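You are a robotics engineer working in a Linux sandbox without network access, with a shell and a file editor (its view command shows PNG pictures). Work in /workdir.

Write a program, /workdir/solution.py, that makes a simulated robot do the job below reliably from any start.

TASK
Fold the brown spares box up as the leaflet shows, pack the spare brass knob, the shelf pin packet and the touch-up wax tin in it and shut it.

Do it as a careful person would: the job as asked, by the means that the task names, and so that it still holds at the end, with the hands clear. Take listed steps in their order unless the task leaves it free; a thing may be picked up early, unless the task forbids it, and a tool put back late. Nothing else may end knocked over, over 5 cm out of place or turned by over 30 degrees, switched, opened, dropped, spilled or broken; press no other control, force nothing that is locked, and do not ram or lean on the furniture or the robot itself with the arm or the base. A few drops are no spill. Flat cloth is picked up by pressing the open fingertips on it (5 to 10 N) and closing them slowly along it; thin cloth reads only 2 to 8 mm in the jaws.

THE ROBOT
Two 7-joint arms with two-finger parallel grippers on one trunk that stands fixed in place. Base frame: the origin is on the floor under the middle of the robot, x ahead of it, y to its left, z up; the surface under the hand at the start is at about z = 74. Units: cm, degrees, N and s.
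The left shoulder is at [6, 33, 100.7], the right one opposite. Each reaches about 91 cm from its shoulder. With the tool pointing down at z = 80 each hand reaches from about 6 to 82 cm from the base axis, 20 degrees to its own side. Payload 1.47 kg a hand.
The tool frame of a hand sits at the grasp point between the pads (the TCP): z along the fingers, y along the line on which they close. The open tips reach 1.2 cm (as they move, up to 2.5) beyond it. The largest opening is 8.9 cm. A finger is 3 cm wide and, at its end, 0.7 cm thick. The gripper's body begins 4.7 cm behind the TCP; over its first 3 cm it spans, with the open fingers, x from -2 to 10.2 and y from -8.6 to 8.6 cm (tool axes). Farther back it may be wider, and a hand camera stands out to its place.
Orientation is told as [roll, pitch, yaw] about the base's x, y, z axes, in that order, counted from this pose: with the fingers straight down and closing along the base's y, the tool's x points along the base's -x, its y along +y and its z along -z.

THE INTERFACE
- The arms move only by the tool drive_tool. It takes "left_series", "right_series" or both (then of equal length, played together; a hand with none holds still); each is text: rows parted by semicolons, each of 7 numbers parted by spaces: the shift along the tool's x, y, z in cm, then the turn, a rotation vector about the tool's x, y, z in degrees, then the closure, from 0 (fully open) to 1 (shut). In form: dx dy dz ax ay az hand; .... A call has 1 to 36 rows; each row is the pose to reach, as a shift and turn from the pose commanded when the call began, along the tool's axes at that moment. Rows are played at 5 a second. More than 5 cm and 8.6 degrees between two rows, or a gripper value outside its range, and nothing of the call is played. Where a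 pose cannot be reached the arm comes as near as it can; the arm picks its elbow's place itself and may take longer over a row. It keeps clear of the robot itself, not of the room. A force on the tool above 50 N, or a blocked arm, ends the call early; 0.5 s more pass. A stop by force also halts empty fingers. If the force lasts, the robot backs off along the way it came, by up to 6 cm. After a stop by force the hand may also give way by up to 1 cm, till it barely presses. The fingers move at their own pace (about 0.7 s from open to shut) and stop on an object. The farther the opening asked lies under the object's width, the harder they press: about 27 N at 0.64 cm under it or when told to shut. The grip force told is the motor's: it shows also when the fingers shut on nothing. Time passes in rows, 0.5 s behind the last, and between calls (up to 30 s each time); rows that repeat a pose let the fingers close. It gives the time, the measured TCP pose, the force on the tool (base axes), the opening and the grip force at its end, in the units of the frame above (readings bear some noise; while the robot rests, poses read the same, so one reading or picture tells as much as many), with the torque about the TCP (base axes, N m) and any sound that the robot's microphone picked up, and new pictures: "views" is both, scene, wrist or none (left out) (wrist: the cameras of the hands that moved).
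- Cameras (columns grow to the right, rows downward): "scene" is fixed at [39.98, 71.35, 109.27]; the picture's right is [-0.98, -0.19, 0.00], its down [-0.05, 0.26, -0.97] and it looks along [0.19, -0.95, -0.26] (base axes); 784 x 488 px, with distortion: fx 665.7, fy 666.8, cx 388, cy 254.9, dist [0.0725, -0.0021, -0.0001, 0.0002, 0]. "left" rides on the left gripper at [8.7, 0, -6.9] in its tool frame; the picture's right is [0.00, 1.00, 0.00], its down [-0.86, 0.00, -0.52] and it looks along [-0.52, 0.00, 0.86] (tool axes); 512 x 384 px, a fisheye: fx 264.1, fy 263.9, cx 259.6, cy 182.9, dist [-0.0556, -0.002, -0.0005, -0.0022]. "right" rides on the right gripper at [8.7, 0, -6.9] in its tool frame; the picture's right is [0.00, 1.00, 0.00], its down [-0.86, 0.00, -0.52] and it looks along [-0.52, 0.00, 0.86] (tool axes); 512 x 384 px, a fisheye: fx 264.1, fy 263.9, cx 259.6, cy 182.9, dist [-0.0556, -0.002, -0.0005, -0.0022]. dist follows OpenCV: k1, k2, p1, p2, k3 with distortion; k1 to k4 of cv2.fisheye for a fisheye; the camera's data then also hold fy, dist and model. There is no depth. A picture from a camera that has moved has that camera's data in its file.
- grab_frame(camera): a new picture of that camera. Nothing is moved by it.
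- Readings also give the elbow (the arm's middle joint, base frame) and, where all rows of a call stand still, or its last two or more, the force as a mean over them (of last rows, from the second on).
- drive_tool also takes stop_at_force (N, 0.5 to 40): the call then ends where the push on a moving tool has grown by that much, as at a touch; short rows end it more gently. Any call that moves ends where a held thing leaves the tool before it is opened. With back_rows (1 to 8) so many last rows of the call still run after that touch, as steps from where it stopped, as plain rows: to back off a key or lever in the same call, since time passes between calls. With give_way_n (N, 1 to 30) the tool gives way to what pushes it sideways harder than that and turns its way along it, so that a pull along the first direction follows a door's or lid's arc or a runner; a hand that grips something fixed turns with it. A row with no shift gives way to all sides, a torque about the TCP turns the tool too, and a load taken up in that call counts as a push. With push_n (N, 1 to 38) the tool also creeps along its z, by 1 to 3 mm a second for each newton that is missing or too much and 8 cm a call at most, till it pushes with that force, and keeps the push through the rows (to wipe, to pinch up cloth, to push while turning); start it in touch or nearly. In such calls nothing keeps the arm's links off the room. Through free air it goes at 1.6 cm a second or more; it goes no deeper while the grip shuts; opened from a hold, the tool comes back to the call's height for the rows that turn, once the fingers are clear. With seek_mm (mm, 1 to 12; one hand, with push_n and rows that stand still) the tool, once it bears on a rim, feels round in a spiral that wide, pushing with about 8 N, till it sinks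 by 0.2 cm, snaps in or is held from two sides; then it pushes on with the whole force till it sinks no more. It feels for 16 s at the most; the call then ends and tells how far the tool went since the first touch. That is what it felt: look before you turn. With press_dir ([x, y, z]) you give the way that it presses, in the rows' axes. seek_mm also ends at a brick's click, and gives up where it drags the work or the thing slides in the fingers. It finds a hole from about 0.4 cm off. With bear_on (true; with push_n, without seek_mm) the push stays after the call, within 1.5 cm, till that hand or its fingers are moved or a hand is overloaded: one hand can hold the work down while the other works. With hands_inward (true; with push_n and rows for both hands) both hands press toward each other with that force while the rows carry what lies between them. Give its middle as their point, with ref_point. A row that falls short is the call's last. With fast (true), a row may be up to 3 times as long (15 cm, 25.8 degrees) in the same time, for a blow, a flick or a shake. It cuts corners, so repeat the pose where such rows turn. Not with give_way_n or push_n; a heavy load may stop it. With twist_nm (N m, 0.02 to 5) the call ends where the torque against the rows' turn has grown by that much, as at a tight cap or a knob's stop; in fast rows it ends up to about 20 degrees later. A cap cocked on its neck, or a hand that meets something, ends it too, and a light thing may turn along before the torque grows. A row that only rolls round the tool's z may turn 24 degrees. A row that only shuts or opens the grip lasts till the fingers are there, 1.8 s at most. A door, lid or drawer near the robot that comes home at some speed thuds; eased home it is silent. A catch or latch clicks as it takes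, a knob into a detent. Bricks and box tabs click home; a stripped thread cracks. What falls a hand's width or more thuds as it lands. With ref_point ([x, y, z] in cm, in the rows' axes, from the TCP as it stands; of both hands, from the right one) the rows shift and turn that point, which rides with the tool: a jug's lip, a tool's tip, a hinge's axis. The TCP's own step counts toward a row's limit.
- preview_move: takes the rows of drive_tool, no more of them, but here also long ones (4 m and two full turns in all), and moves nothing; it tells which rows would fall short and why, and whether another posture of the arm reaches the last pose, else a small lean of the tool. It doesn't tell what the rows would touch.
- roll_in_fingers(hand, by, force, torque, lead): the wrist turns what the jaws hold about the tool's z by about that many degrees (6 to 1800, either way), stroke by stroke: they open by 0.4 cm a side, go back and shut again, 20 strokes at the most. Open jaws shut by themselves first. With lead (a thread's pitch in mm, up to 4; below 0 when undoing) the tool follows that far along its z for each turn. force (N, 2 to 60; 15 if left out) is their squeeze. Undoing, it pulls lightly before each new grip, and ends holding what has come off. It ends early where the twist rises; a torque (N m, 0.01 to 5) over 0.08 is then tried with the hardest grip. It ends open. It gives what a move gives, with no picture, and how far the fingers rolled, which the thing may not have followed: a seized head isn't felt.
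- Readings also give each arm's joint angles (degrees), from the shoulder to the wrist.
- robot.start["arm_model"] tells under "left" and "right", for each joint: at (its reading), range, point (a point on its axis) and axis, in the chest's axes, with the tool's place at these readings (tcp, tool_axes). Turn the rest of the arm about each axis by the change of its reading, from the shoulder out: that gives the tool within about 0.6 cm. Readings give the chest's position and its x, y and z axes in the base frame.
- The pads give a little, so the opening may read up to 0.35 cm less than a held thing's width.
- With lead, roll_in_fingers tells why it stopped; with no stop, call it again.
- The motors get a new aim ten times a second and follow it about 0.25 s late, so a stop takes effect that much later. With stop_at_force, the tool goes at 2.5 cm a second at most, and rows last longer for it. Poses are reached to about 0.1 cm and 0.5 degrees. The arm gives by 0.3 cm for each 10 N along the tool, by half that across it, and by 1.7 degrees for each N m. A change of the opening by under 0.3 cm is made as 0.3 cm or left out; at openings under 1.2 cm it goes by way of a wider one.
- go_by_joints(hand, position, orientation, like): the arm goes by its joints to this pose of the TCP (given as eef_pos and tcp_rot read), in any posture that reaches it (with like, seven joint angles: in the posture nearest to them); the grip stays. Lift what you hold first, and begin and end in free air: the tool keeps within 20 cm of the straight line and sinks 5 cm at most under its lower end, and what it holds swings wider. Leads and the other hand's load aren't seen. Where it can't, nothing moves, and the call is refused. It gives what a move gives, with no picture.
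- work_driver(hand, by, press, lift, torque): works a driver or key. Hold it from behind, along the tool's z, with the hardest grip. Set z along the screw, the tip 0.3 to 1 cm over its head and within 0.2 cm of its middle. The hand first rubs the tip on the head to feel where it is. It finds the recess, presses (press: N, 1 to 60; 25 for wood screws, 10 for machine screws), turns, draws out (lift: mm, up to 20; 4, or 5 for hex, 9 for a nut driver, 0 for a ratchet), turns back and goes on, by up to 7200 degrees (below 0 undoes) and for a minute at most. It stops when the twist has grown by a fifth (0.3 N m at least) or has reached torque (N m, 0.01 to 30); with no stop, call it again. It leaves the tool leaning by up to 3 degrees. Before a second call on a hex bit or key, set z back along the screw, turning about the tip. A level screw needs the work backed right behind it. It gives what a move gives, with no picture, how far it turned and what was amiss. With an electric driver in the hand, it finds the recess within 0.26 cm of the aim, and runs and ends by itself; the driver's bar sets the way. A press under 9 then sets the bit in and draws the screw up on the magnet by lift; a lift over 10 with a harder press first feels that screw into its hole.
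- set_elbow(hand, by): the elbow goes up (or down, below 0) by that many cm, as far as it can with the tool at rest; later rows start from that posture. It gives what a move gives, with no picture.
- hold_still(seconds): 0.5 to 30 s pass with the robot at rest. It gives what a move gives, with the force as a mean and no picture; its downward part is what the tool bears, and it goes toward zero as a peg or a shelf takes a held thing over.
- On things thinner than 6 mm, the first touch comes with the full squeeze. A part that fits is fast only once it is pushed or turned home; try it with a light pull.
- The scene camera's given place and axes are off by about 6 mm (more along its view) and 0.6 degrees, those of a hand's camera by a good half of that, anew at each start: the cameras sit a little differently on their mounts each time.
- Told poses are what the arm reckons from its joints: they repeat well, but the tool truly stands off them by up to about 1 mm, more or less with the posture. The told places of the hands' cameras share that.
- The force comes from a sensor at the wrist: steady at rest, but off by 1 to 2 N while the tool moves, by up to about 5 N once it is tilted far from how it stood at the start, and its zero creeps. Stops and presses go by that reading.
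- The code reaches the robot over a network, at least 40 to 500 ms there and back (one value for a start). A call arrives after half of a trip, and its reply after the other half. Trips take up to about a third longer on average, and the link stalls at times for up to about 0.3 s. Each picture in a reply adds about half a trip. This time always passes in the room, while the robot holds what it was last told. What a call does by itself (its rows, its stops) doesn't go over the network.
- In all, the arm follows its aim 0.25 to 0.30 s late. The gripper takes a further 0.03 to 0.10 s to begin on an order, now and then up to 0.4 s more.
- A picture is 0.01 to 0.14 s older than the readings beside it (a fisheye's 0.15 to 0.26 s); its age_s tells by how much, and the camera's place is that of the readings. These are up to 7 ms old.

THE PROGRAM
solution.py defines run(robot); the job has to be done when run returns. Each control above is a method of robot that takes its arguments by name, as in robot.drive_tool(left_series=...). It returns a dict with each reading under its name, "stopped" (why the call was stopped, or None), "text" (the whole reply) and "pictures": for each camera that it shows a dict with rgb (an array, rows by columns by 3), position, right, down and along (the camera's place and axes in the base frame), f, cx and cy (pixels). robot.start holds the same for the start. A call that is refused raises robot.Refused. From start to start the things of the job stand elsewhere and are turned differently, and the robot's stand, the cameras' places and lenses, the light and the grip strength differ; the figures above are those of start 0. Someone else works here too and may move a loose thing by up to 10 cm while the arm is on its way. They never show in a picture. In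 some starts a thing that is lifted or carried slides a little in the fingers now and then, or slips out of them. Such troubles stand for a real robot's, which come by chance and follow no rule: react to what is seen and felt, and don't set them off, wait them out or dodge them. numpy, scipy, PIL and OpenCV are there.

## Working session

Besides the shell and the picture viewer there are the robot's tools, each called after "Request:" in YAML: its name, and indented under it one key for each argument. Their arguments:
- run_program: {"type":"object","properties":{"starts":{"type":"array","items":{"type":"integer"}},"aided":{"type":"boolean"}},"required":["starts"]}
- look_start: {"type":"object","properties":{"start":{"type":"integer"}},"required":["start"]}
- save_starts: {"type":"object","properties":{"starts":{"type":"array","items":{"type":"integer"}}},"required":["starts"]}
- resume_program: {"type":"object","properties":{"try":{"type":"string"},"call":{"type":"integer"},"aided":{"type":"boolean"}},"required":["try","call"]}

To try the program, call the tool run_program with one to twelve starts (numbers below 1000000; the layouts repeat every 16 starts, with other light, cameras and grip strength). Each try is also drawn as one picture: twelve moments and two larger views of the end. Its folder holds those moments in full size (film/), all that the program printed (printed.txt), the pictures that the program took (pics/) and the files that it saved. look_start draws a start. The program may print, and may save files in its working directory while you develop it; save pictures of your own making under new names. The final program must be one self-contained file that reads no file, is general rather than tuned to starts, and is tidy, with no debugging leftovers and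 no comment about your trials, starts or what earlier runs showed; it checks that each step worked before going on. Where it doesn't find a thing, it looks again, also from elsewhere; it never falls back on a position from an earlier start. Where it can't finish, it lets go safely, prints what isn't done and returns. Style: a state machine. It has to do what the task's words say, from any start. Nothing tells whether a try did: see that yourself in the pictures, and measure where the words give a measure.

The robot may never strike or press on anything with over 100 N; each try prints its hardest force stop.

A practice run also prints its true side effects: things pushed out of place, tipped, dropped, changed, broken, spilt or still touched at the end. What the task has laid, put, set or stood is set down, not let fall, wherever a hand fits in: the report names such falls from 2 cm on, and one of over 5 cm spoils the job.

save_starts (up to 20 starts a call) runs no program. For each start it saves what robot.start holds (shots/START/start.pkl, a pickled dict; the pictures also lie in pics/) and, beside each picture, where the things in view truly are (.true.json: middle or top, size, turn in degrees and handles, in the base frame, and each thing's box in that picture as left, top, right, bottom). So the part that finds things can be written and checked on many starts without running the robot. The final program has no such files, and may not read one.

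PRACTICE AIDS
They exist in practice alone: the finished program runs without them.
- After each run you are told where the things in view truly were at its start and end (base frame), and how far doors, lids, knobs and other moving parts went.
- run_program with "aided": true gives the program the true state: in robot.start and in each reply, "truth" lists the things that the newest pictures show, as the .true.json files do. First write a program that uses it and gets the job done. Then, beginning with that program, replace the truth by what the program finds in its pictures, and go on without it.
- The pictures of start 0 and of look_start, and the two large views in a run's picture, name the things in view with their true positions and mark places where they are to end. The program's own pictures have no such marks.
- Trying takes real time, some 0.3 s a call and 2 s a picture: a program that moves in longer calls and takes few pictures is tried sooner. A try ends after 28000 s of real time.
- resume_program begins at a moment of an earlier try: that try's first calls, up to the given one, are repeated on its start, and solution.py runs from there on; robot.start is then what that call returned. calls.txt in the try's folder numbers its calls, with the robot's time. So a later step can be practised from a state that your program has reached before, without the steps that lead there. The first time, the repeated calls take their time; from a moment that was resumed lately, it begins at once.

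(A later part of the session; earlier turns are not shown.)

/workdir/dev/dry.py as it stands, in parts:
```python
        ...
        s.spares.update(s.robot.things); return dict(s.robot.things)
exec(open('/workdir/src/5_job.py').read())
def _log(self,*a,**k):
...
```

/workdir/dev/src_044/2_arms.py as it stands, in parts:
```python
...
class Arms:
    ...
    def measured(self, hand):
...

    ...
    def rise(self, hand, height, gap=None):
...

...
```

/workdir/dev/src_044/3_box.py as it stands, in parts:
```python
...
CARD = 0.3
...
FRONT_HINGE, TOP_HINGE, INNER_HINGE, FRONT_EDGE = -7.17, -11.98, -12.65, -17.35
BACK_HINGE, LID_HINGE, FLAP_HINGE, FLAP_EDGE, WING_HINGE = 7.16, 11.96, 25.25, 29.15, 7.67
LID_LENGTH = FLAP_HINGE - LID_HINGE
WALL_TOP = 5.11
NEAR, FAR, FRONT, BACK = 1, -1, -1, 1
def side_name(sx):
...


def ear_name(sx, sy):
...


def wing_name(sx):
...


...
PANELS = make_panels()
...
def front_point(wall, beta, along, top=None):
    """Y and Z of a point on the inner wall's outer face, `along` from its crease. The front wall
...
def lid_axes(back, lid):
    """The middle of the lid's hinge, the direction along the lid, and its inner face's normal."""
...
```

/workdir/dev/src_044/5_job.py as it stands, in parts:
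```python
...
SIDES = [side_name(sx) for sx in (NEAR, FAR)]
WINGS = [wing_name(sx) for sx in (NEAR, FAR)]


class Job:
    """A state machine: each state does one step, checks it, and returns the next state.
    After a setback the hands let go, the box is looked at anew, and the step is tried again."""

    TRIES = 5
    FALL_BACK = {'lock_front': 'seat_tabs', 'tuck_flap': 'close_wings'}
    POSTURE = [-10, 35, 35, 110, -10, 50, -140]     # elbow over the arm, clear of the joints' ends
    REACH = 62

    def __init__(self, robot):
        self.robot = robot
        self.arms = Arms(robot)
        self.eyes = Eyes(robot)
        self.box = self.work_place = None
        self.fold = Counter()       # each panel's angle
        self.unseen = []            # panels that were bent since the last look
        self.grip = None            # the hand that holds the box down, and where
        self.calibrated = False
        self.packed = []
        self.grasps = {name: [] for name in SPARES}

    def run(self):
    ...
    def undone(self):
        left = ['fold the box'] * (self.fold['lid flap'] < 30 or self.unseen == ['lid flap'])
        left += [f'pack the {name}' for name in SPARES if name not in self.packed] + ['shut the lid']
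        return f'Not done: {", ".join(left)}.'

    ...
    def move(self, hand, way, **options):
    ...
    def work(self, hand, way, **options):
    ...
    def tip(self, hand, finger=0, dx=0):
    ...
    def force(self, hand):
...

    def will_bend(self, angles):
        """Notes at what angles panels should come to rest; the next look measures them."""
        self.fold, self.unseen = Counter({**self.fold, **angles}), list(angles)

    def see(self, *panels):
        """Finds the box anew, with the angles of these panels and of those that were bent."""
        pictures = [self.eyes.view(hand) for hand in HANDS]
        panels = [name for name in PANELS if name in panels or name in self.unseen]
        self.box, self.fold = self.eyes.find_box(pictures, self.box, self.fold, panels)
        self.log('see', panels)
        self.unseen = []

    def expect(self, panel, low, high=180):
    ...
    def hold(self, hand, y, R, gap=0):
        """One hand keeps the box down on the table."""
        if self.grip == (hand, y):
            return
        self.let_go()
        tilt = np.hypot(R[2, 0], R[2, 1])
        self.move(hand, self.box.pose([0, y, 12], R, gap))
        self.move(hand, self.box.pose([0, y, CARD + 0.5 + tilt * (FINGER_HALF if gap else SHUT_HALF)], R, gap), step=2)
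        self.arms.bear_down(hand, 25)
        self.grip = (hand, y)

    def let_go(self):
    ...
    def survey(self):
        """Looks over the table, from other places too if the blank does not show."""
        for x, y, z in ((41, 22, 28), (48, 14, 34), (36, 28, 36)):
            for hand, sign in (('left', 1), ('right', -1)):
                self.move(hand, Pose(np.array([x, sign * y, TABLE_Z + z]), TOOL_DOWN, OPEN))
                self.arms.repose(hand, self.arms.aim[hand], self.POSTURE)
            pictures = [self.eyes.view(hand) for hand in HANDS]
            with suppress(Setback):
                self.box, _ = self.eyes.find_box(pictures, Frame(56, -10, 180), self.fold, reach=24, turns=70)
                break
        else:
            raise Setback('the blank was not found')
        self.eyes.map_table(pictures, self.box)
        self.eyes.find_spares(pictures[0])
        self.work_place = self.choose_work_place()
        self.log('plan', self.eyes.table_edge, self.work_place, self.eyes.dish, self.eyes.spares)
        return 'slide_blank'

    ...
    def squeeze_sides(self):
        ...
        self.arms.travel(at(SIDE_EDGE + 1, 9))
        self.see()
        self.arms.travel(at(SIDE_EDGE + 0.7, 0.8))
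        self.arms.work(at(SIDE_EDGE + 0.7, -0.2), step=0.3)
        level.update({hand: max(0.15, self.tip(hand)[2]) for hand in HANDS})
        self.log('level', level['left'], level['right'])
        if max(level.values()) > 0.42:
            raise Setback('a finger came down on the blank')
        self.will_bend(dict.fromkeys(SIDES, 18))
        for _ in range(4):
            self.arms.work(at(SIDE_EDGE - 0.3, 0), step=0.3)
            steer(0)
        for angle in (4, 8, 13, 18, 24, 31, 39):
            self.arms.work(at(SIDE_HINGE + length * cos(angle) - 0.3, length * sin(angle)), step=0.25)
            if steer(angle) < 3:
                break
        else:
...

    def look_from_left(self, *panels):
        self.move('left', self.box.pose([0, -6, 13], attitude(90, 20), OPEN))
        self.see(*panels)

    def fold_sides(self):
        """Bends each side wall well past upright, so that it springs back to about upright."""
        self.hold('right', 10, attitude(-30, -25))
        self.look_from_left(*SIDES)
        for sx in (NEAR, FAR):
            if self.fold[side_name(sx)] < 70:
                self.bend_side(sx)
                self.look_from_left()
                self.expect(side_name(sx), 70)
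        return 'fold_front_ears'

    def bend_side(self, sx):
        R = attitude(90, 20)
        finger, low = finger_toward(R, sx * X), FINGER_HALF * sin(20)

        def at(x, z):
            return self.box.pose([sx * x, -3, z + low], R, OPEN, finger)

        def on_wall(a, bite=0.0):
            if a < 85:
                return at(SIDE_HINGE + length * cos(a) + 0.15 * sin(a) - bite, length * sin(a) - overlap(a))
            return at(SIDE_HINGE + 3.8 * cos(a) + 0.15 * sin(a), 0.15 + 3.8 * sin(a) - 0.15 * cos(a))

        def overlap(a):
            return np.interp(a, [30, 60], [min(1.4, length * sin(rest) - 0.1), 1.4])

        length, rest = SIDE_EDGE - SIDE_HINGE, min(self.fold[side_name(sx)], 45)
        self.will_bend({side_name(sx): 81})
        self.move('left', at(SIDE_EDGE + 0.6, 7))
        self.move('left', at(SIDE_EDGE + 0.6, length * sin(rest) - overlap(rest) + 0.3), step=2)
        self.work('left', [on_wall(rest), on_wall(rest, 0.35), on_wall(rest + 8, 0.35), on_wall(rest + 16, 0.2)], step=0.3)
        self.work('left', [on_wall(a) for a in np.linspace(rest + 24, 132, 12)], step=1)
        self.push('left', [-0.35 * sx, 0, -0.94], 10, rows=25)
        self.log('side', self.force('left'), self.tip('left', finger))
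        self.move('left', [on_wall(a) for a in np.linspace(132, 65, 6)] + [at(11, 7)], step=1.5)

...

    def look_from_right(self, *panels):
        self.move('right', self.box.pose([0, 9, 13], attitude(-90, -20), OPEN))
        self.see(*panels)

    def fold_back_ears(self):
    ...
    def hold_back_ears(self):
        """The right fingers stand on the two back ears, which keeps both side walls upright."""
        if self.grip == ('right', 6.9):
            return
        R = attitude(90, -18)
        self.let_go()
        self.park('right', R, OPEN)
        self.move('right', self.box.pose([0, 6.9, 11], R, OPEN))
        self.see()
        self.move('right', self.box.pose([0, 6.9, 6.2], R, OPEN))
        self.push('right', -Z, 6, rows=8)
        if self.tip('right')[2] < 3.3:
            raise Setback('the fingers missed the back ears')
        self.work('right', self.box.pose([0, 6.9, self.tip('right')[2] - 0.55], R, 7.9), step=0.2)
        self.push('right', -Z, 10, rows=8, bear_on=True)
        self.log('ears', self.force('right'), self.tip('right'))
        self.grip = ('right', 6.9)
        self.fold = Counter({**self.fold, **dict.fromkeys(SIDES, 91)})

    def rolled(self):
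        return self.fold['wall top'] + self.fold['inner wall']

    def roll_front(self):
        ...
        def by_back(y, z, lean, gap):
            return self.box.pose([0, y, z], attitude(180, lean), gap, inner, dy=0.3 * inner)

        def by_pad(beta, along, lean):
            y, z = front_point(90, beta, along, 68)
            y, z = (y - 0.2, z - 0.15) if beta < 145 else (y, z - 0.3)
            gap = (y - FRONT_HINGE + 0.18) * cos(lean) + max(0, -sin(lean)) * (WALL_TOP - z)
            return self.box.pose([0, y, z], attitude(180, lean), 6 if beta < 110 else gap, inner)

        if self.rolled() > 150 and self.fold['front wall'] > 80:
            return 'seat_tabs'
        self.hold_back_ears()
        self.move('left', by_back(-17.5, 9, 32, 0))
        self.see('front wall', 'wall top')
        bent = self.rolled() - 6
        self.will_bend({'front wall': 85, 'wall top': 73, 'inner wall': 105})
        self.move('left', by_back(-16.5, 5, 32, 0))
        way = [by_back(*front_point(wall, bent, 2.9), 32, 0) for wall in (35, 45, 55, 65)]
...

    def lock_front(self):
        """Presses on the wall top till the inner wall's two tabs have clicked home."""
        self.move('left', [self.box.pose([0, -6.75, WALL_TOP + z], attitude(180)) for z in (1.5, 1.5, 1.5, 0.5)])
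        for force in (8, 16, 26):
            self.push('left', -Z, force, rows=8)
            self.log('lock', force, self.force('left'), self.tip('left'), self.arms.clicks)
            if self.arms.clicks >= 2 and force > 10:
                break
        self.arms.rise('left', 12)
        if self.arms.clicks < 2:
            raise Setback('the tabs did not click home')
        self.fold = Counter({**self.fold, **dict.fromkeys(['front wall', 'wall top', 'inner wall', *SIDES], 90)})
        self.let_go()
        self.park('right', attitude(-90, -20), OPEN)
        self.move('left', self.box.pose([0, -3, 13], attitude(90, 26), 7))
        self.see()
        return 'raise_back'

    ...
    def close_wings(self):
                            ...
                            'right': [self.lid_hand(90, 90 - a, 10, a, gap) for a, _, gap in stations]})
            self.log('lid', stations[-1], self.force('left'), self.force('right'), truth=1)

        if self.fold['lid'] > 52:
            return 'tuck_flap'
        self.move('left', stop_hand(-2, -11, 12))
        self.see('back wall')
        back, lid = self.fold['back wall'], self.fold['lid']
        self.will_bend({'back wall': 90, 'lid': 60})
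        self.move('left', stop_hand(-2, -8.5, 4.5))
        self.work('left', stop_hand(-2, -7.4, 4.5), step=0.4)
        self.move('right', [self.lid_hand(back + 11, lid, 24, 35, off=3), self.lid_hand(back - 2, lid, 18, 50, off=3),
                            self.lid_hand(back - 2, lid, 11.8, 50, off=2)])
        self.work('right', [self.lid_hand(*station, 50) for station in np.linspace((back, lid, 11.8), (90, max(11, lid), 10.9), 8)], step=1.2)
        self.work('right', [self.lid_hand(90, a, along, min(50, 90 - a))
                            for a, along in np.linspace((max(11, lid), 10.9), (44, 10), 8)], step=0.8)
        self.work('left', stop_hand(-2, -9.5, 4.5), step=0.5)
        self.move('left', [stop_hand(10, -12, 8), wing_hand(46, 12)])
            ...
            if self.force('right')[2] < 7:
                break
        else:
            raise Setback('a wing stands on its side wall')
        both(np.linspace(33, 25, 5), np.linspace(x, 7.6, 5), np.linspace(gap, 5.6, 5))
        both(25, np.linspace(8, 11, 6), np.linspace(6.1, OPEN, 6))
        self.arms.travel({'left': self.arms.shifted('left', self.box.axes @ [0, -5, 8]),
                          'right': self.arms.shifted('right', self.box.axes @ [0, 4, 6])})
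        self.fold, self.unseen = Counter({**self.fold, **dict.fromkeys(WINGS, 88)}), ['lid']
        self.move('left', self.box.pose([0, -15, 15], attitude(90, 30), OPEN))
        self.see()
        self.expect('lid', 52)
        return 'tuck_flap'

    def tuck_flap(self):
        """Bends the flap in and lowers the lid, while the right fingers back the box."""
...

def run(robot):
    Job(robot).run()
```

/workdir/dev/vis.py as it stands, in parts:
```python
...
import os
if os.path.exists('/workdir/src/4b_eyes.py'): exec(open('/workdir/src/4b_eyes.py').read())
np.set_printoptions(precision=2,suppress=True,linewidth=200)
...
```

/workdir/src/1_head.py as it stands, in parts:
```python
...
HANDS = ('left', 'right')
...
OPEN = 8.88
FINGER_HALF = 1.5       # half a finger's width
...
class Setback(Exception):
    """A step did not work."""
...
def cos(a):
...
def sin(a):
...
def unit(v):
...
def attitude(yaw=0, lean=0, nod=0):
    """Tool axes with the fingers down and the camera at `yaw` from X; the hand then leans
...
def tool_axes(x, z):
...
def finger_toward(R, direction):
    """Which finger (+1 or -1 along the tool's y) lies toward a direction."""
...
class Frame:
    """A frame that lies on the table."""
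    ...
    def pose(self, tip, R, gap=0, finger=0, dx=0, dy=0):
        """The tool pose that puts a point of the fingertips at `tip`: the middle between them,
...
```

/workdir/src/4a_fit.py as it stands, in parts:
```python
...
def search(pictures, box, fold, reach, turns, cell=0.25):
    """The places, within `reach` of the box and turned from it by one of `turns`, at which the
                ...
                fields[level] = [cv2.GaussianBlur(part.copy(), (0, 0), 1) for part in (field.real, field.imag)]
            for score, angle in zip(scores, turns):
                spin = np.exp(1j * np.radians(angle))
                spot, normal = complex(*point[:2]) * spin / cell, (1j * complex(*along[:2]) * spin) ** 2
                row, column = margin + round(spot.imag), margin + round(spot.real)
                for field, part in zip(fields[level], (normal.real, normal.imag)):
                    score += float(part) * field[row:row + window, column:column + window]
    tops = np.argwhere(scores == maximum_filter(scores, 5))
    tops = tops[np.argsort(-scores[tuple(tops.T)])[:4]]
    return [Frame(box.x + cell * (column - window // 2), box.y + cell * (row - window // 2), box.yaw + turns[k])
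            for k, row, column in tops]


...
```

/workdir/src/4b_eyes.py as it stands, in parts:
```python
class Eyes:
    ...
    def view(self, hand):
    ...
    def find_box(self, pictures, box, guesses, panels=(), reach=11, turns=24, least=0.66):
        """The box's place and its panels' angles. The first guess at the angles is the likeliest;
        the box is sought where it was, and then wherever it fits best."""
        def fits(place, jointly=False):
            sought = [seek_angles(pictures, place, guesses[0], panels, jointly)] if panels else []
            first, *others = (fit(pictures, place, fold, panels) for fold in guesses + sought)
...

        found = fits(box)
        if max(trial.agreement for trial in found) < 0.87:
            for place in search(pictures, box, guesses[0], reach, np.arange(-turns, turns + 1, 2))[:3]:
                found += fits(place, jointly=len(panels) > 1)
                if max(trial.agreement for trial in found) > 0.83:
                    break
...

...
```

```bash
cd /workdir && ls runs | tail -14; sed -n '/== roll_front/,$p' runs/044_start16/log.txt | cut -c1-230 | head -70; for s in 20 22 23 25 26 27 28 30; do echo $s; grep -E '^(pinch|stroke|lock|rolled|roll 18|roll 17)' runs/044_start$s/log.txt | cut -c1-200; done
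```

```text
043_start6
043_start9
044_start16
044_start17
044_start18
044_start20
044_start22
044_start23
044_start25
044_start26
044_start27
044_start28
044_start29
044_start30
== roll_front call 158 t 291.40 19:16:13
  see 165 [51.0 -14.3 182] q0.93 n1  | FW=52 WT=14 NS=80 NFE=84 NBE=91 FS=79 FFE=86 FBE=88 off=(0.0 0.2 0.3)
ears (-0.20 0.11 6.50) (-0.20 6.93 3.96) 
  see 172 [50.9 -14.6 182] q0.89 n1 FW*=47 WT*=23 | FW=52 WT=14 NS=92 NFE=89 NBE=95 FS=92 FFE=89 FBE=91 off=(-0.1 -0.1 0.1)
roll (-0.01 -0.20 4.60) | FW=90 WT=69 IW=19 NS=92 NFE=90 NBE=100 FS=92 FFE=90 FBE=100 off=(-0.1 0.1 -0.1)
roll 167 (-1.59 3.45 4.80) (0.02 -5.07 1.64) 2.80 5.30 
roll 174 (-1.25 4.84 4.50) (0.06 -5.12 1.67) 2.76 14.10 
roll 180 (-0.02 2.60 4.90) (0.09 -5.70 1.73) 2.27 13.20 
roll 186 (-0.78 3.73 4.20) (0.08 -6.13 1.79) 1.65 9.90 
rolled | FW=90 WT=71 IW=101 NS=92 NFE=90 NBE=99 FS=92 FFE=90 FBE=99 off=(-0.1 -0.1 -0.1)
   q l (15 7 -15 79 4 29 -17) (56 47 10 125 54 63 45) r (-49 6 26 118 12 26 -27) (-28 26 48 132 23 62 84)
== seat_tabs call 182 t 326.10 19:18:29
pinch (0.90 -3.03 3.40) (-0.04 -7.02 1.88) 1.12 9.40 | FW=90 WT=71 IW=107 NS=92 NFE=90 NBE=99 FS=92 FFE=90 FBE=98 off=(-0.1 -0.1 -0.1)
stroke (2.84 -4.99 12.00) (-0.11 -6.94 1.79) 0 | FW=90 WT=71 IW=107 NS=92 NFE=90 NBE=99 FS=92 FFE=90 FBE=99 off=(-0.2 -0.1 -0.3)
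   q l (52 35 -12 92 9 48 38) (52 40 -11 94 10 54 39) r (-28 22 36 132 12 29 84) (-28 22 36 132 12 29 84)
== lock_front call 188 t 332.80 19:19:03
lock 8 (3.02 -2.70 7.80) (0.05 -6.79 5.15) 0 
lock 16 (6.34 -5.00 16.10) (0.02 -6.76 5.13) 0 
lock 26 (8.94 -8.49 25.00) (-0.02 -6.67 5.15) 0 
FAILED lock_front the tabs did not click home | FW=90 WT=70 IW=106 NS=92 NFE=90 NBE=100 FS=92 FFE=90 FBE=101 off=(-0.2 -0.0 -0.9)
  see 203 [51.0 -14.5 181] q0.92 n1  | FW=90 WT=70 IW=105 NS=92 NFE=90 NBE=91 FS=92 FFE=90 FBE=88 off=(-0.1 0.1 -0.2)
   q l (30 8 -12 87 6 44 -81) (52 36 -4 122 27 65 40) r (-61 5 36 119 12 29 -117) (-28 22 46 132 20 61 84)
== seat_tabs call 203 t 364.10 19:20:52
  see 208 [51.1 -14.5 181] q0.94 n1  | FW=90 WT=70 IW=105 NS=92 NFE=90 NBE=91 FS=92 FFE=90 FBE=88 off=(-0.0 0.1 -0.0)
ears (-1.89 0.64 9.60) (-0.42 6.97 4.57) 
   >> 215 drive_tool ['stopped in row 5 (left hand): the held thing left the tool; the commanded pose is now the measured one']
pinch (1.75 -2.34 -0.40) (0.11 -7.02 1.77) 0.94 6.30 | FW=90 WT=63 IW=116 NS=91 NFE=90 NBE=91 FS=92 FFE=90 FBE=85 off=(0.1 -0.1 -0.8) tilt 1
stroke (4.49 -5.59 6.80) (-0.02 -7.01 1.48) 0 | FW=90 WT=64 IW=115 NS=91 NFE=90 NBE=91 FS=92 FFE=90 FBE=86 off=(0.1 -0.1 -1.0)
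   q l (30 8 -17 92 11 44 -81) (56 40 -4 122 27 55 36) r (-44 7 27 121 13 31 42) (-29 19 41 132 18 59 85)
== lock_front call 221 t 392.40 19:22:32
lock 8 (2.57 -1.55 7.50) (-0.01 -6.63 5.02) 0 
lock 16 (6.21 -4.53 15.50) (-0.02 -6.59 5.00) 0 
lock 26 (10.25 -7.61 25.00) (-0.06 -6.53 4.97) 0 
FAILED lock_front the tabs did not click home | FW=53 WT=43 IW=67 NS=92 NFE=90 NBE=90 FS=92 FFE=90 FBE=84 off=(0.4 -0.3 -1.7)
  NOT SEEN 236 0.68
   q l (34 9 -17 86 9 44 -83) (56 37 -8 121 28 66 38) r (-60 4 37 119 12 31 -118) (-29 19 44 132 20 61 85)
== seat_tabs call 236 t 419.20 19:24:00
  NOT SEEN 241 0.74
FAILED seat_tabs the box was not found in the pictures | FW=53 WT=43 IW=67 NS=81 NFE=85 NBE=86 FS=81 FFE=86 FBE=83 off=(0.4 -0.3 -1.7)
  NOT SEEN 251 0.68
   q l (32 4 -9 119 24 44 -82) (34 9 -8 121 28 51 -80) r (-58 2 26 120 16 43 -118) (-32 11 42 129 21 61 84)
== seat_tabs call 251 t 445.30 19:24:59
  NOT SEEN 256 0.74
FAILED seat_tabs the box was not found in the pictures | FW=53 WT=43 IW=67 NS=81 NFE=85 NBE=86 FS=81 FFE=86 FBE=83 off=(0.4 -0.3 -1.7)
  NOT SEEN 266 0.69
   q l (32 4 -12 119 24 44 -83) (37 9 -8 121 28 52 -80) r (-57 2 25 120 18 43 -118) (-32 11 41 129 21 61 84)
== seat_tabs call 266 t 470.30 19:25:57
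  NOT SEEN 271 0.74
FAILED seat_tabs the box was not found in the pictures | FW=53 WT=43 IW=67 NS=81 NFE=85 NBE=86 FS=81 FFE=86 FBE=83 off=(0.4 -0.3 -1.7)
  NOT SEEN 281 0.68
   q l (36 4 -13 119 25 44 -83) (37 9 -11 121 28 51 -80) r (-56 2 24 120 17 43 -118) (-30 10 40 129 21 61 84)
== seat_tabs call 281 t 496.30 19:27:04
  NOT SEEN 286 0.74
FAILED seat_tabs the box was not found in the pictures | FW=53 WT=43 IW=67 NS=81 NFE=85 NBE=86 FS=81 FFE=86 FBE=83 off=(0.4 -0.3 -1.7)
  NOT SEEN 296 0.68
   q l (35 4 -12 119 24 45 -83) (36 9 -10 121 28 52 -80) r (-54 2 23 120 17 44 -118) (-30 10 38 129 21 61 83)
== seat_tabs call 296 t 521.50 19:28:01
  NOT SEEN 301 0.74
FAILED seat_tabs the box was not found in the pictures | FW=53 WT=43 IW=67 NS=81 NFE=85 NBE=86 FS=81 FFE=86 FBE=83 off=(0.4 -0.3 -1.7)
  NOT SEEN 311 0.69
end 311 547.70 | FW=53 WT=43 IW=67 NS=81 NFE=85 NBE=86 FS=81 FFE=86 FBE=83 off=(0.4 -0.3 -1.7)
20
roll 174 (0.50 2.80 4.60) (0.07 -5.38 1.63) 2.52 11.00 
roll 180 (0.40 2.70 4.30) (0.03 -5.78 1.70) 2.06 9.30 
roll 186 (0.10 2.50 2.10) (0.05 -6.38 1.67) 1.36 3.30 
rolled | FW=90 WT=78 IW=102 NS=90 NFE=90 NBE=96 FS=92 FFE=90 FBE=98 off=(0.3 -0.0 -0.4)
pinch (-0.90 -0.60 2.60) (-0.07 -6.83 1.99) 0.94 10.10 | FW=90 WT=80 IW=100 NS=91 NFE=90 NBE=96 FS=92 FFE=90 FBE=98 off=(0.3 -0.0 -0.2)
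stroke (3.89 -4.90 14.20) (-0.09 -6.82 1.87) 2 | FW=90 WT=80 IW=100 NS=91 NFE=90 NBE=96 FS=92 FFE=90 FBE=98 off=(0.3 -0.0 -0.2)
lock 8 (3.10 -1.80 7.30) (-0.06 -6.66 5.15) 2 
lock 16 (5.10 -4.41 15.70) (-0.06 -6.63 5.08) 2 
22
roll 174 (0.04 2.90 5.20) (-0.12 -5.30 1.73) 2.59 14.10 
roll 180 (-0.24 3.22 5.00) (-0.14 -5.85 1.84) 2.05 7.70 
roll 186 (-0.66 0.73 2.70) (-0.14 -6.47 1.88) 1.22 0.00 
rolled | FW=90 WT=73 IW=106 NS=92 NFE=90 NBE=95 FS=92 FFE=90 FBE=94 off=(-0.1 -0.2 -0.0)
pinch (1.55 -3.08 2.80) (-0.12 -6.96 1.96) 0.97 15.80 | FW=90 WT=77 IW=104 NS=92 NFE=90 NBE=94 FS=92 FFE=90 FBE=94 off=(-0.1 -0.2 0.0)
stroke (4.11 -6.11 14.20) (-0.14 -6.93 1.96) 0 | FW=90 WT=77 IW=104 NS=92 NFE=90 NBE=94 FS=92 FFE=90 FBE=94 off=(-0.1 -0.2 -0.2)
lock 8 (1.96 -0.90 8.00) (-0.07 -6.70 5.18) 2 
lock 16 (5.69 -4.48 16.40) (-0.08 -6.65 5.11) 2 
23
roll 174 (2.05 3.26 5.00) (0.05 -5.36 1.78) 2.40 8.00 
roll 180 (1.50 4.00 4.80) (0.03 -5.81 1.81) 1.93 3.40 
roll 186 (0.99 2.53 3.10) (0.04 -6.33 1.75) 1.36 4.60 
rolled | FW=90 WT=80 IW=100 NS=90 NFE=90 NBE=96 FS=92 FFE=90 FBE=100 off=(0.4 -0.0 -0.8)
pinch (0.28 -0.32 2.30) (-0.00 -6.84 1.96) 0.96 18.00 | FW=90 WT=81 IW=100 NS=90 NFE=90 NBE=96 FS=92 FFE=90 FBE=99 off=(0.4 -0.1 -0.7)
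stroke (6.20 -5.58 16.80) (0.00 -6.83 1.96) 2 | FW=90 WT=81 IW=100 NS=90 NFE=90 NBE=96 FS=92 FFE=90 FBE=99 off=(0.4 -0.1 -0.7)
lock 8 (2.41 -1.28 8.10) (-0.06 -6.64 5.18) 2 
lock 16 (5.56 -4.73 15.60) (-0.04 -6.59 5.11) 2 
25
roll 174 (0.18 2.00 4.60) (0.02 -5.54 1.74) 2.33 5.20 
roll 180 (2.18 1.73 5.50) (0.01 -5.89 1.76) 1.97 5.60 
roll 186 (0.59 1.01 3.50) (0.02 -6.49 1.72) 1.32 3.50 
rolled | FW=90 WT=79 IW=101 NS=92 NFE=90 NBE=95 FS=92 FFE=90 FBE=95 off=(0.3 -0.2 -0.3)
pinch (0.31 -0.50 2.60) (-0.02 -6.90 1.97) 0.96 17.80 | FW=90 WT=80 IW=100 NS=92 NFE=90 NBE=95 FS=92 FFE=90 FBE=95 off=(0.3 -0.2 -0.1)
stroke (6.35 -4.03 14.40) (-0.02 -6.88 1.97) 2 | FW=90 WT=80 IW=100 NS=92 NFE=90 NBE=95 FS=92 FFE=90 FBE=95 off=(0.3 -0.2 -0.1)
lock 8 (2.21 -0.97 7.20) (-0.02 -6.65 5.17) 2 
lock 16 (5.73 -2.33 16.00) (-0.03 -6.56 5.12) 2 
26
roll 174 (-0.34 4.22 4.30) (0.05 -5.43 1.59) 2.56 12.20 
roll 180 (-0.37 3.42 4.30) (0.06 -5.87 1.63) 2.12 10.00 
roll 186 (0.65 1.48 3.70) (0.06 -6.53 1.64) 1.32 4.00 
rolled | FW=90 WT=76 IW=104 NS=91 NFE=90 NBE=94 FS=92 FFE=90 FBE=96 off=(0.1 -0.1 -0.6)
pinch (-0.49 0.22 0.00) (0.05 -6.88 1.88) 0.96 8.80 | FW=90 WT=78 IW=102 NS=91 NFE=90 NBE=95 FS=92 FFE=90 FBE=97 off=(0.2 0.0 -0.3)
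stroke (3.79 -3.04 10.70) (-0.01 -6.85 1.68) 2 | FW=90 WT=80 IW=100 NS=91 NFE=90 NBE=95 FS=92 FFE=90 FBE=97 off=(0.2 0.1 -0.3)
lock 8 (3.60 -2.73 9.30) (-0.04 -6.65 5.18) 2 
lock 16 (5.43 -4.60 16.70) (-0.03 -6.63 5.11) 2 
27
roll 174 (-0.38 4.79 3.60) (0.02 -5.18 1.71) 2.64 14.20 
roll 180 (1.62 -0.30 6.20) (-0.02 -5.96 1.77) 2.05 8.20 
roll 186 (0.53 -0.57 2.30) (-0.06 -6.59 1.54) 1.36 3.20 
rolled | FW=90 WT=78 IW=102 NS=90 NFE=90 NBE=93 FS=92 FFE=90 FBE=93 off=(0.0 -0.2 -0.9)
pinch (1.13 -2.24 0.80) (0.04 -6.91 1.88) 0.96 14.60 | FW=90 WT=80 IW=100 NS=90 NFE=90 NBE=95 FS=92 FFE=90 FBE=95 off=(0.0 -0.0 -0.7)
stroke (5.53 -5.38 13.20) (-0.05 -6.79 1.86) 2 | FW=90 WT=80 IW=100 NS=90 NFE=90 NBE=96 FS=92 FFE=90 FBE=96 off=(-0.0 0.0 -1.1)
lock 8 (3.03 -2.12 8.70) (-0.09 -6.63 5.16) 2 
lock 16 (6.72 -5.21 16.50) (-0.12 -6.58 5.07) 2 
28
roll 174 (-0.21 2.19 6.30) (-0.06 -5.51 1.77) 2.27 2.90 
roll 180 (-0.01 2.21 6.00) (-0.04 -5.83 1.83) 1.92 5.70 
roll 186 (0.23 1.73 3.60) (-0.01 -6.32 1.76) 1.31 3.50 
rolled | FW=90 WT=80 IW=100 NS=92 NFE=90 NBE=90 FS=92 FFE=90 FBE=99 off=(-0.2 0.1 0.1)
pinch (0.34 -0.37 2.60) (0.01 -6.83 1.86) 0.96 16.80 | FW=90 WT=81 IW=100 NS=92 NFE=90 NBE=90 FS=92 FFE=90 FBE=99 off=(-0.2 0.1 0.3)
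stroke (5.63 -4.18 13.60) (-0.00 -6.81 1.86) 2 | FW=90 WT=81 IW=100 NS=92 NFE=90 NBE=90 FS=92 FFE=90 FBE=99 off=(-0.2 0.1 0.1)
lock 8 (1.97 -0.61 7.50) (-0.07 -6.63 5.19) 2 
lock 16 (7.23 -3.12 17.00) (-0.08 -6.52 5.12) 2 
30
roll 174 (1.39 -0.19 6.10) (-0.03 -5.72 1.64) 2.36 7.40 
roll 180 (0.61 0.06 5.60) (-0.06 -6.06 1.70) 2.00 7.70 
roll 186 (-0.57 0.44 2.70) (-0.03 -6.53 1.67) 1.32 4.30 
rolled | FW=90 WT=76 IW=104 NS=90 NFE=90 NBE=96 FS=92 FFE=90 FBE=96 off=(0.1 -0.1 -0.2)
pinch (0.36 -0.62 -0.10) (-0.00 -6.85 1.88) 0.96 8.50 | FW=90 WT=78 IW=102 NS=90 NFE=90 NBE=98 FS=92 FFE=90 FBE=97 off=(0.1 -0.0 -0.2)
stroke (5.58 -5.07 14.00) (-0.03 -6.82 1.78) 2 | FW=90 WT=80 IW=100 NS=90 NFE=90 NBE=98 FS=92 FFE=90 FBE=98 off=(0.1 -0.0 -0.2)
lock 8 (3.27 -0.61 8.70) (-0.03 -6.61 5.17) 2 
lock 16 (6.40 -3.32 16.10) (-0.02 -6.60 5.12) 2 
```

```bash
cd /workdir && for s in 20 22 23 25 26 27 28 30; do echo $s; sed -n '/== close_wings/,$p' runs/044_start$s/log.txt | grep -E '^(  see|folded|in |pressed|FAILED|end)' | tail -6 | sed -E 's/FW=[0-9]+ WT=[0-9]+ IW=[0-9]+ //; s/(NS|NFE|NBE|FS|FFE|FBE)=[0-9]+ //g' | cut -c1-200; done
```

```text
20
  see 326 [51.1 -13.7 182] q0.84 n2 FW=81 L*=56 | BW=90 L=62 LF=49 NW=87 FWg=89 off=(-0.0 -0.3 0.0)
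folded (1.46 -4.94 2.90) (0.54 4.89 -0.40) | BW=88 L=68 LF=89 NW=87 FWg=88 off=(-0.1 0.1 -0.2)
in (3.96 -8.52 16.10) (-0.00 6.80 -1.30) | BW=86 L=77 LF=90 NW=87 FWg=88 off=(-0.1 0.1 -0.3)
pressed (3.65 -5.21 12.60) (-0.47 1.11 -0.50) (0.01 -5.72 5.45) | BW=87 L=91 LF=2 NW=88 FWg=88 off=(0.0 -0.2 0.0)
  see 346 [51.1 -13.7 181] q0.79 n5 IW=88 L*=86 LF=88 | BW=87 L=90 LF=17 NW=88 FWg=88 off=(-0.0 -0.3 0.4)
end 348 742.90 | BW=87 L=90 LF=17 NW=88 FWg=88 off=(-0.0 -0.3 0.4)
22
  see 327 [51.6 -6.8 184] q0.90 n1 L*=62 | BW=90 L=62 LF=48 NW=89 FWg=89 off=(-0.0 0.1 0.2)
folded (0.11 -3.11 2.10) (0.30 3.19 0.00) | BW=90 L=66 LF=100 NW=88 FWg=88 off=(-0.1 0.0 0.4)
in (0.20 -3.32 1.70) (0.00 3.31 -0.30) | BW=90 L=76 LF=102 NW=88 FWg=88 off=(-0.1 0.0 0.0)
pressed (2.47 -3.86 12.00) (-0.41 1.53 -0.50) (-0.03 -5.76 5.12) | BW=89 L=91 LF=87 NW=88 FWg=88 off=(-0.0 -0.1 0.6)
  see 347 [51.6 -6.6 184] q0.97 n1 L*=89 | BW=89 L=91 LF=87 NW=88 FWg=88 off=(0.0 0.1 0.3)
end 349 614.60 | BW=89 L=91 LF=87 NW=88 FWg=88 off=(0.0 0.1 0.3)
23
  see 367 [51.1 -6.2 184] q0.87 n2 L*=58 | BW=90 L=62 LF=48 NW=88 FWg=89 off=(0.0 -0.3 -0.2)
folded (-0.41 -5.48 3.50) (0.89 3.84 0.20) | BW=89 L=67 LF=96 NW=88 FWg=88 off=(0.0 -0.0 -0.0)
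in (-0.77 -4.86 2.30) (0.07 3.60 -0.40) | BW=90 L=81 LF=96 NW=88 FWg=88 off=(-0.0 0.0 -0.0)
pressed (2.93 -2.33 11.90) (-0.62 1.15 -0.50) (0.05 -5.72 5.11) | BW=89 L=91 LF=88 NW=88 FWg=88 off=(0.1 -0.2 0.2)
  see 387 [51.0 -6.1 185] q0.94 n1 L*=89 | BW=89 L=91 LF=87 NW=88 FWg=88 off=(0.0 -0.2 -0.2)
end 389 721.10 | BW=89 L=91 LF=87 NW=88 FWg=88 off=(0.0 -0.2 -0.2)
25
  see 355 [56.5 -4.4 179] q0.85 n2 L*=63 | BW=90 L=63 LF=48 NW=89 FWg=89 off=(-0.1 0.0 0.3)
folded (0.33 -2.90 3.10) (-0.14 3.00 0.00) | BW=90 L=67 LF=104 NW=88 FWg=88 off=(-0.0 -0.0 -0.1)
in (-1.27 -2.62 2.60) (-0.04 3.10 0.10) | BW=90 L=77 LF=105 NW=88 FWg=88 off=(-0.0 -0.0 -0.1)
pressed (2.82 -1.77 10.50) (-0.51 0.99 -0.50) (0.00 -5.71 5.12) | BW=89 L=91 LF=88 NW=88 FWg=88 off=(0.0 -0.2 -0.1)
  see 375 [56.6 -4.3 179] q0.92 n1 FW=99 L*=86 | BW=89 L=91 LF=87 NW=88 FWg=88 off=(0.1 -0.1 0.0)
end 377 707.70 | BW=89 L=91 LF=87 NW=88 FWg=88 off=(0.1 -0.1 0.0)
26
  see 327 [50.5 -7.1 182] q0.84 n2 L*=60 | BW=90 L=63 LF=48 NW=88 FWg=90 off=(0.0 -0.1 0.1)
folded (0.48 -4.41 3.40) (0.39 3.39 -0.40) | BW=90 L=68 LF=98 NW=88 FWg=89 off=(0.0 0.1 -0.1)
in (-0.52 -4.39 1.40) (0.60 3.68 0.20) | BW=90 L=79 LF=100 NW=88 FWg=88 off=(0.0 0.1 -0.1)
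pressed (2.51 -3.27 12.50) (-0.16 1.40 -0.30) (-0.05 -5.67 5.09) | BW=89 L=91 LF=88 NW=88 FWg=88 off=(0.1 -0.1 -0.1)
  see 347 [50.5 -6.9 182] q0.90 n1 L*=88 | BW=89 L=91 LF=87 NW=88 FWg=88 off=(0.1 0.1 -0.2)
end 349 627.10 | BW=89 L=91 LF=87 NW=88 FWg=88 off=(0.1 0.1 -0.2)
27
  see 353 [51.1 -14.9 177] q0.88 n1 WT=91 L*=62 | BW=90 L=63 LF=48 NW=88 FWg=89 off=(0.1 0.1 0.3)
folded (0.40 -3.28 2.30) (-0.11 3.50 -0.90) | BW=90 L=68 LF=104 NW=88 FWg=88 off=(0.1 -0.0 -0.3)
in (0.92 -0.35 2.30) (-0.21 1.79 -0.20) | BW=90 L=76 LF=113 NW=88 FWg=88 off=(0.1 -0.1 -0.1)
pressed (3.46 -2.60 11.10) (-0.25 0.79 -0.50) (-0.12 -5.68 5.10) | BW=90 L=90 LF=89 NW=88 FWg=88 off=(0.1 -0.1 -0.3)
  see 373 [51.1 -14.8 176] q0.98 n1 WT=92 L*=89 | BW=90 L=90 LF=89 NW=88 FWg=88 off=(0.1 -0.0 0.0)
end 375 703.00 | BW=90 L=90 LF=89 NW=88 FWg=88 off=(0.1 -0.0 0.0)
28
  see 355 [52.8 -17.2 173] q0.82 n5 L*=59 | BW=90 L=62 LF=49 NW=90 FWg=89 off=(-0.1 -0.1 0.5)
folded (0.01 -4.53 2.90) (0.44 4.08 -0.50) | BW=89 L=68 LF=99 NW=88 FWg=88 off=(-0.2 0.0 -0.1)
in (-0.15 -3.94 2.10) (0.09 3.63 -0.60) | BW=90 L=80 LF=100 NW=88 FWg=88 off=(-0.2 0.1 0.0)
pressed (2.61 -1.72 11.50) (-0.43 1.16 -0.70) (-0.04 -5.79 5.21) | BW=89 L=91 LF=88 NW=88 FWg=88 off=(-0.1 -0.2 0.0)
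  see 375 [52.9 -16.9 173] q0.94 n1 L*=90 | BW=89 L=92 LF=87 NW=88 FWg=88 off=(-0.1 0.1 0.3)
end 377 773.90 | BW=89 L=92 LF=87 NW=88 FWg=88 off=(-0.1 0.1 0.3)
30
  see 356 [50.4 -5.4 185] q0.88 n1 L*=60 | BW=90 L=63 LF=48 NW=90 FWg=89 off=(0.1 -0.2 0.1)
folded (0.39 -3.75 3.00) (0.79 4.55 0.40) | BW=90 L=68 LF=97 NW=89 FWg=89 off=(0.0 0.1 0.0)
in (-0.13 -3.90 1.70) (0.56 4.27 -0.40) | BW=90 L=79 LF=97 NW=88 FWg=88 off=(-0.0 0.1 0.1)
pressed (3.09 -2.67 11.80) (-0.16 1.72 0.00) (-0.09 -5.65 5.12) | BW=89 L=91 LF=88 NW=88 FWg=88 off=(0.1 -0.1 -0.1)
  see 376 [50.3 -5.3 185] q0.97 n1 L*=89 | BW=89 L=91 LF=87 NW=88 FWg=88 off=(-0.0 -0.0 -0.0)
end 378 682.10 | BW=89 L=91 LF=87 NW=88 FWg=88 off=(-0.0 -0.0 -0.0)
```

```bash
cd /workdir && cat > /tmp/e1.py <<'EOF'
import re
def sub(path, pairs):
    s=open(path).read()
    for a,b in pairs:
        assert s.count(a)==1,(s.count(a),a)
        s=s.replace(a,b)
    open(path,'w').write(s)
EOF
cat > /tmp/e2.py <<'EOF'
exec(open('/tmp/e1.py').read())
sub('src/4b_eyes.py',[("""            for place in search(pictures, box, guesses[0], reach, np.arange(-turns, turns + 1, 2))[:3]:
                found += fits(place, jointly=len(panels) > 1)
""","""            places = search(pictures, box, guesses[0], reach, np.arange(-turns, turns + 1, 2))
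            for place in places + [box] * (len(panels) > 1):
                found += fits(place, jointly=len(panels) > 1)
""")])
sub('src/4a_fit.py',[("tops[np.argsort(-scores[tuple(tops.T)])[:4]]","tops[np.argsort(-scores[tuple(tops.T)])[:3]]")])
sub('src/5_job.py',[
("""WINGS = [wing_name(sx) for sx in (NEAR, FAR)]
""","""EARS = [ear_name(sx, sy) for sx in (NEAR, FAR) for sy in (FRONT, BACK)]
ROLL = ['front wall', 'wall top', 'inner wall']
WINGS = [wing_name(sx) for sx in (NEAR, FAR)]
"""),
("FALL_BACK = {'lock_front': 'seat_tabs', 'tuck_flap': 'close_wings'}","FALL_BACK = {'seat_tabs': 'roll_front', 'lock_front': 'roll_front', 'tuck_flap': 'close_wings'}"),
("""        self.unseen = []            # panels that were bent since the last look
""","""        self.unseen = []            # panels that were bent since the last look
        self.mishaps = []           # the angles that they may have instead of the intended ones
"""),
("""        self.calibrated = False
""","""        self.calibrated = self.folded = False
"""),
("""        left = ['fold the box'] * (self.fold['lid flap'] < 30 or self.unseen == ['lid flap'])
""","""        left = [] if self.folded else ['fold the box']
"""),
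('''    def will_bend(self, angles):
        """Notes at what angles panels should come to rest; the next look measures them."""
        self.fold, self.unseen = Counter({**self.fold, **angles}), list(angles)

    def see(self, *panels):
        """Finds the box anew, with the angles of these panels and of those that were bent."""
        pictures = [self.eyes.view(hand) for hand in HANDS]
        panels = [name for name in PANELS if name in panels or name in self.unseen]
        self.box, self.fold = self.eyes.find_box(pictures, self.box, self.fold, panels)
        self.log('see', panels)
        self.unseen = []
''','''    def know(self, angles):
        """Notes angles that need no measuring."""
        self.fold, self.unseen, self.mishaps = Counter({**self.fold, **angles}), [], []

    def will_bend(self, angles, *mishaps):
        """Notes at what angles panels should come to rest; the next look measures them."""
        self.know(angles)
        self.unseen, self.mishaps = list(angles), mishaps

    def see(self, *panels, also=()):
        """Finds the box anew, with the angles of these panels and of those that were bent."""
        pictures = [*also, *(self.eyes.view(hand) for hand in HANDS)]
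        panels = [name for name in PANELS if name in panels or name in self.unseen]
        guesses = [Counter({**self.fold, **angles}) for angles in ({}, *self.mishaps)]
        self.box, fold = self.eyes.find_box(pictures, self.box, guesses, panels)
        self.know(fold)
        self.log('see', panels)
'''),
("for x, y, z in ((41, 22, 28), (48, 14, 34), (36, 28, 36)):","for x, y, z, least in ((41, 22, 28, 0.79), (48, 14, 34, 0.75), (36, 28, 36, 0.7)):"),
("self.eyes.find_box(pictures, Frame(56, -10, 180), self.fold, reach=24, turns=70)","self.eyes.find_box(pictures, Frame(56, -10, 180), [self.fold], (), 24, 70, least)"),
("self.will_bend(dict.fromkeys(SIDES, 18))","self.will_bend(dict.fromkeys(SIDES, 18), dict.fromkeys(SIDES, 0))"),
("""    def look_from_left(self, *panels):
        self.move('left', self.box.pose([0, -6, 13], attitude(90, 20), OPEN))
        self.see(*panels)
""","""    def look_from_left(self):
        self.move('left', self.box.pose([0, -6, 13], attitude(90, 20), OPEN))
        self.see()
"""),
("self.look_from_left(*SIDES)","self.look_from_left()"),
("min(self.fold[side_name(sx)], 45)","np.clip(self.fold[side_name(sx)], 8, 17)"),
("""    def look_from_right(self, *panels):
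        self.move('right', self.box.pose([0, 9, 13], attitude(-90, -20), OPEN))
        self.see(*panels)
""","""    def look_from_right(self):
        self.move('right', self.box.pose([0, 9, 13], attitude(-90, -20), OPEN))
        self.see()
"""),
("""        self.fold = Counter({**self.fold, **dict.fromkeys(SIDES, 91)})

    def rolled(self):
        return self.fold['wall top'] + self.fold['inner wall']
""","""        self.know(dict.fromkeys(SIDES, 91))

    def astride(self, z, gap):
        return self.box.pose([0, (2 * FRONT_HINGE + TOP_HINGE - INNER_HINGE) / 2, z], attitude(180), gap)
"""),
])
s=open('src/5_job.py').read()
a=s.index("        if self.rolled() > 150 and self.fold['front wall'] > 80:"); b=s.index("    def lock_front(self):")
s=s[:a]+'''        def by_outer(y, z):
            return self.box.pose([0, y, z], attitude(180, 40), 5.6, -inner)

        self.hold_back_ears()
        self.move('left', by_back(-17.5, 9, 32, 0))
        self.see('front wall', 'wall top')
        upright, bent = self.fold['front wall'] > 80, self.fold['wall top'] + self.fold['inner wall'] - 6
        sprung = [dict(zip(ROLL + SIDES, (*angles, 81, 81))) for angles in ((53, 43, 67), (52, 25, 10))]
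        self.will_bend(dict(zip(ROLL, (90, 75, 104))), *sprung)
        if upright and bent > 140:
            self.move('left', [self.astride(12, 6), self.astride(7, 6)])
            self.work('left', self.astride(1.9, 6), step=1.2)
            return 'seat_tabs'
        if bent > 60:
            self.move('left', [by_outer(-14, 7), by_outer(-14, 3)])
            self.work('left', by_outer(-7.5, 3), step=0.6)
        else:
            self.move('left', by_back(-16.5, 5, 32, 0))
            raising = [(wall, 0, 2.9, 0) for wall in (35, 45, 55, 65)] + [(82, 15, 3.5, 6.5), (88, 30, 3.8, 6.5)]
            self.work('left', [by_back(*front_point(wall, max(bent, beta), along), 32, gap)
                               for wall, beta, along, gap in raising], step=0.8)
            rolling = ((90, 55, 28), (90, 78, 22), (88, 100, 15))
            self.work('left', [by_back(*front_point(wall, max(bent, beta), 4), lean, 6.5)
                               for wall, beta, lean in rolling] + [by_pad(105, 3.9, 12)], step=0.35, turn_step=3)
        self.log('roll', self.force('left'), truth=1)
        self.work('left', [by_pad(beta, 3.85, lean) for beta, lean in ((120, 6), (135, 0), (148, -6), (158, -12))],
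                  step=0.3, turn_step=3)
        for station in ((167, 3.75, -12), (174, 3.6, -12), (180, 3.5, -12), (186, 3.4, -8)):
            self.work('left', [by_pad(*station)] * 2, step=0.3, turn_step=3)
        self.log('rolled', self.force('left'), self.tip('left', inner), self.arms.measured('left').gap, self.arms.reply['left_gripper_force'], truth=1)
        return 'seat_tabs'

    def seat_tabs(self):
        """Pinches the double wall flat and strokes down it, which starts the tabs into their slots."""
        for z, gap in ((1.9, 0.55), (1.3, 0)):
            self.work('left', [self.astride(z, 1.4)] + [self.astride(z, gap)] * 4, turn_step=3)
            self.log('pinch', self.force('left'), self.tip('left'), self.arms.measured('left').gap, self.arms.reply['left_gripper_force'], truth=1)
            if 0.6 < self.arms.measured('left').gap < 1.04:
                break
        else:
            raise Setback('the inner wall did not come flat to the front wall')
        self.work('left', self.astride(z - 0.8, gap), step=0.2)
        self.log('stroke', self.force('left'), self.tip('left'), self.arms.clicks, truth=1)
        self.work('left', [self.astride(z - 0.6, 3)] * 2)
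        self.arms.rise('left', WALL_TOP + 1.5)
        return 'lock_front'

'''+s[b:]
open('src/5_job.py','w').write(s)
sub('src/5_job.py',[
("        self.fold = Counter({**self.fold, **dict.fromkeys(['front wall', 'wall top', 'inner wall', *SIDES], 90)})\n","        self.know(dict.fromkeys(ROLL + SIDES + EARS, 90))\n"),
("""        self.let_go()
        return 'pack'
""","""        self.let_go()
        self.folded = True
        return 'pack'
"""),
("        self.will_bend({'back wall': 90, 'lid': 60})\n","        self.will_bend({'back wall': 90, 'lid': 62}, {'back wall': 50, 'lid': 22})\n"),
("""        self.fold, self.unseen = Counter({**self.fold, **dict.fromkeys(WINGS, 88)}), ['lid']
        self.move('left', self.box.pose([0, -15, 15], attitude(90, 30), OPEN))
        self.see()
""","""        self.will_bend({'lid': 62, **dict.fromkeys(WINGS, 88)}, {'back wall': 50, 'lid': 22, **dict.fromkeys(WINGS, 53)})
        from_the_side = self.eyes.view('left')
        self.move('left', self.box.pose([0, -15, 15], attitude(90, 30), OPEN))
        self.see(also=[from_the_side])
"""),
])
EOF
python /tmp/e2.py; grep -n "def tuck_flap" -A48 src/5_job.py | head -5
```

```text
825:    def tuck_flap(self):
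826-        """Bends the flap in and lowers the lid, while the right fingers back the box."""
827-        def backing(y, z):
828-            return self.box.pose([0, y, z], attitude(90, -28), 7, dx=-FINGER_HALF)
829-
```

```bash
cd /workdir && cat > /tmp/e3.py <<'EOF'
exec(open('/tmp/e1.py').read())
s=open('src/5_job.py').read()
a=s.index("    def tuck_flap(self):"); b=s.index("def run(robot):")
s=s[:a]+'''    def tuck_flap(self):
        """Bends the flap in and lowers the lid, while the right fingers back the box."""
        def backing(y, z):
            return self.box.pose([0, y, z], attitude(90, -28), 7, dx=-FINGER_HALF)

        def straddle(slope, flap, off=0.0, lift=0.0):
            hinge, along, inward = lid_axes(90, 90 - slope)
            down, inside = cos(flap) * along + sin(flap) * inward, cos(flap) * inward - sin(flap) * along
            on_lid = hinge + 10.3 * along - (CARD / 2 + lift) * inward
            on_flap = hinge + LID_LENGTH * along + 2.4 * down - CARD / 2 * inside
            span = on_lid - on_flap
            R = tool_axes(-X, np.cross(unit(span), X))
            finger = finger_toward(R, -span)
            return self.box.pose(on_flap + (0.15 - off) * R[:, 2], R, np.linalg.norm(span) - 0.2, finger, dy=0.1 * finger)

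        def bend_in(first, last):
            self.work('left', [straddle(slope - 4 * t, first + (last - first) * t, 0, 1.5 * (1 - t))
                               for t in np.linspace(0, 1, 12)], step=0.6)
            self.log('folded', self.force('left'), self.force('right'), truth=1)
            self.work('left', [straddle(a, last) for a in np.linspace(slope - 4, 13, 10)], step=0.6)
            self.log('in', self.force('left'), self.force('right'), truth=1)
            return self.force('left')[2] < 8

        slope, flap = 90 - self.fold['lid'], min(45, self.fold['lid flap'] - 3)
        self.move('right', backing(11, 12))
        self.move('right', backing(9.5, 4.2))
        self.work('right', backing(BACK_HINGE + 0.05, 4.2), step=0.4)
        if slope > 17 or flap < 45 > self.fold['lid flap'] + 15:
            pass
        return None


'''+s[b:]
EOF
echo skip
```

```text
skip
```

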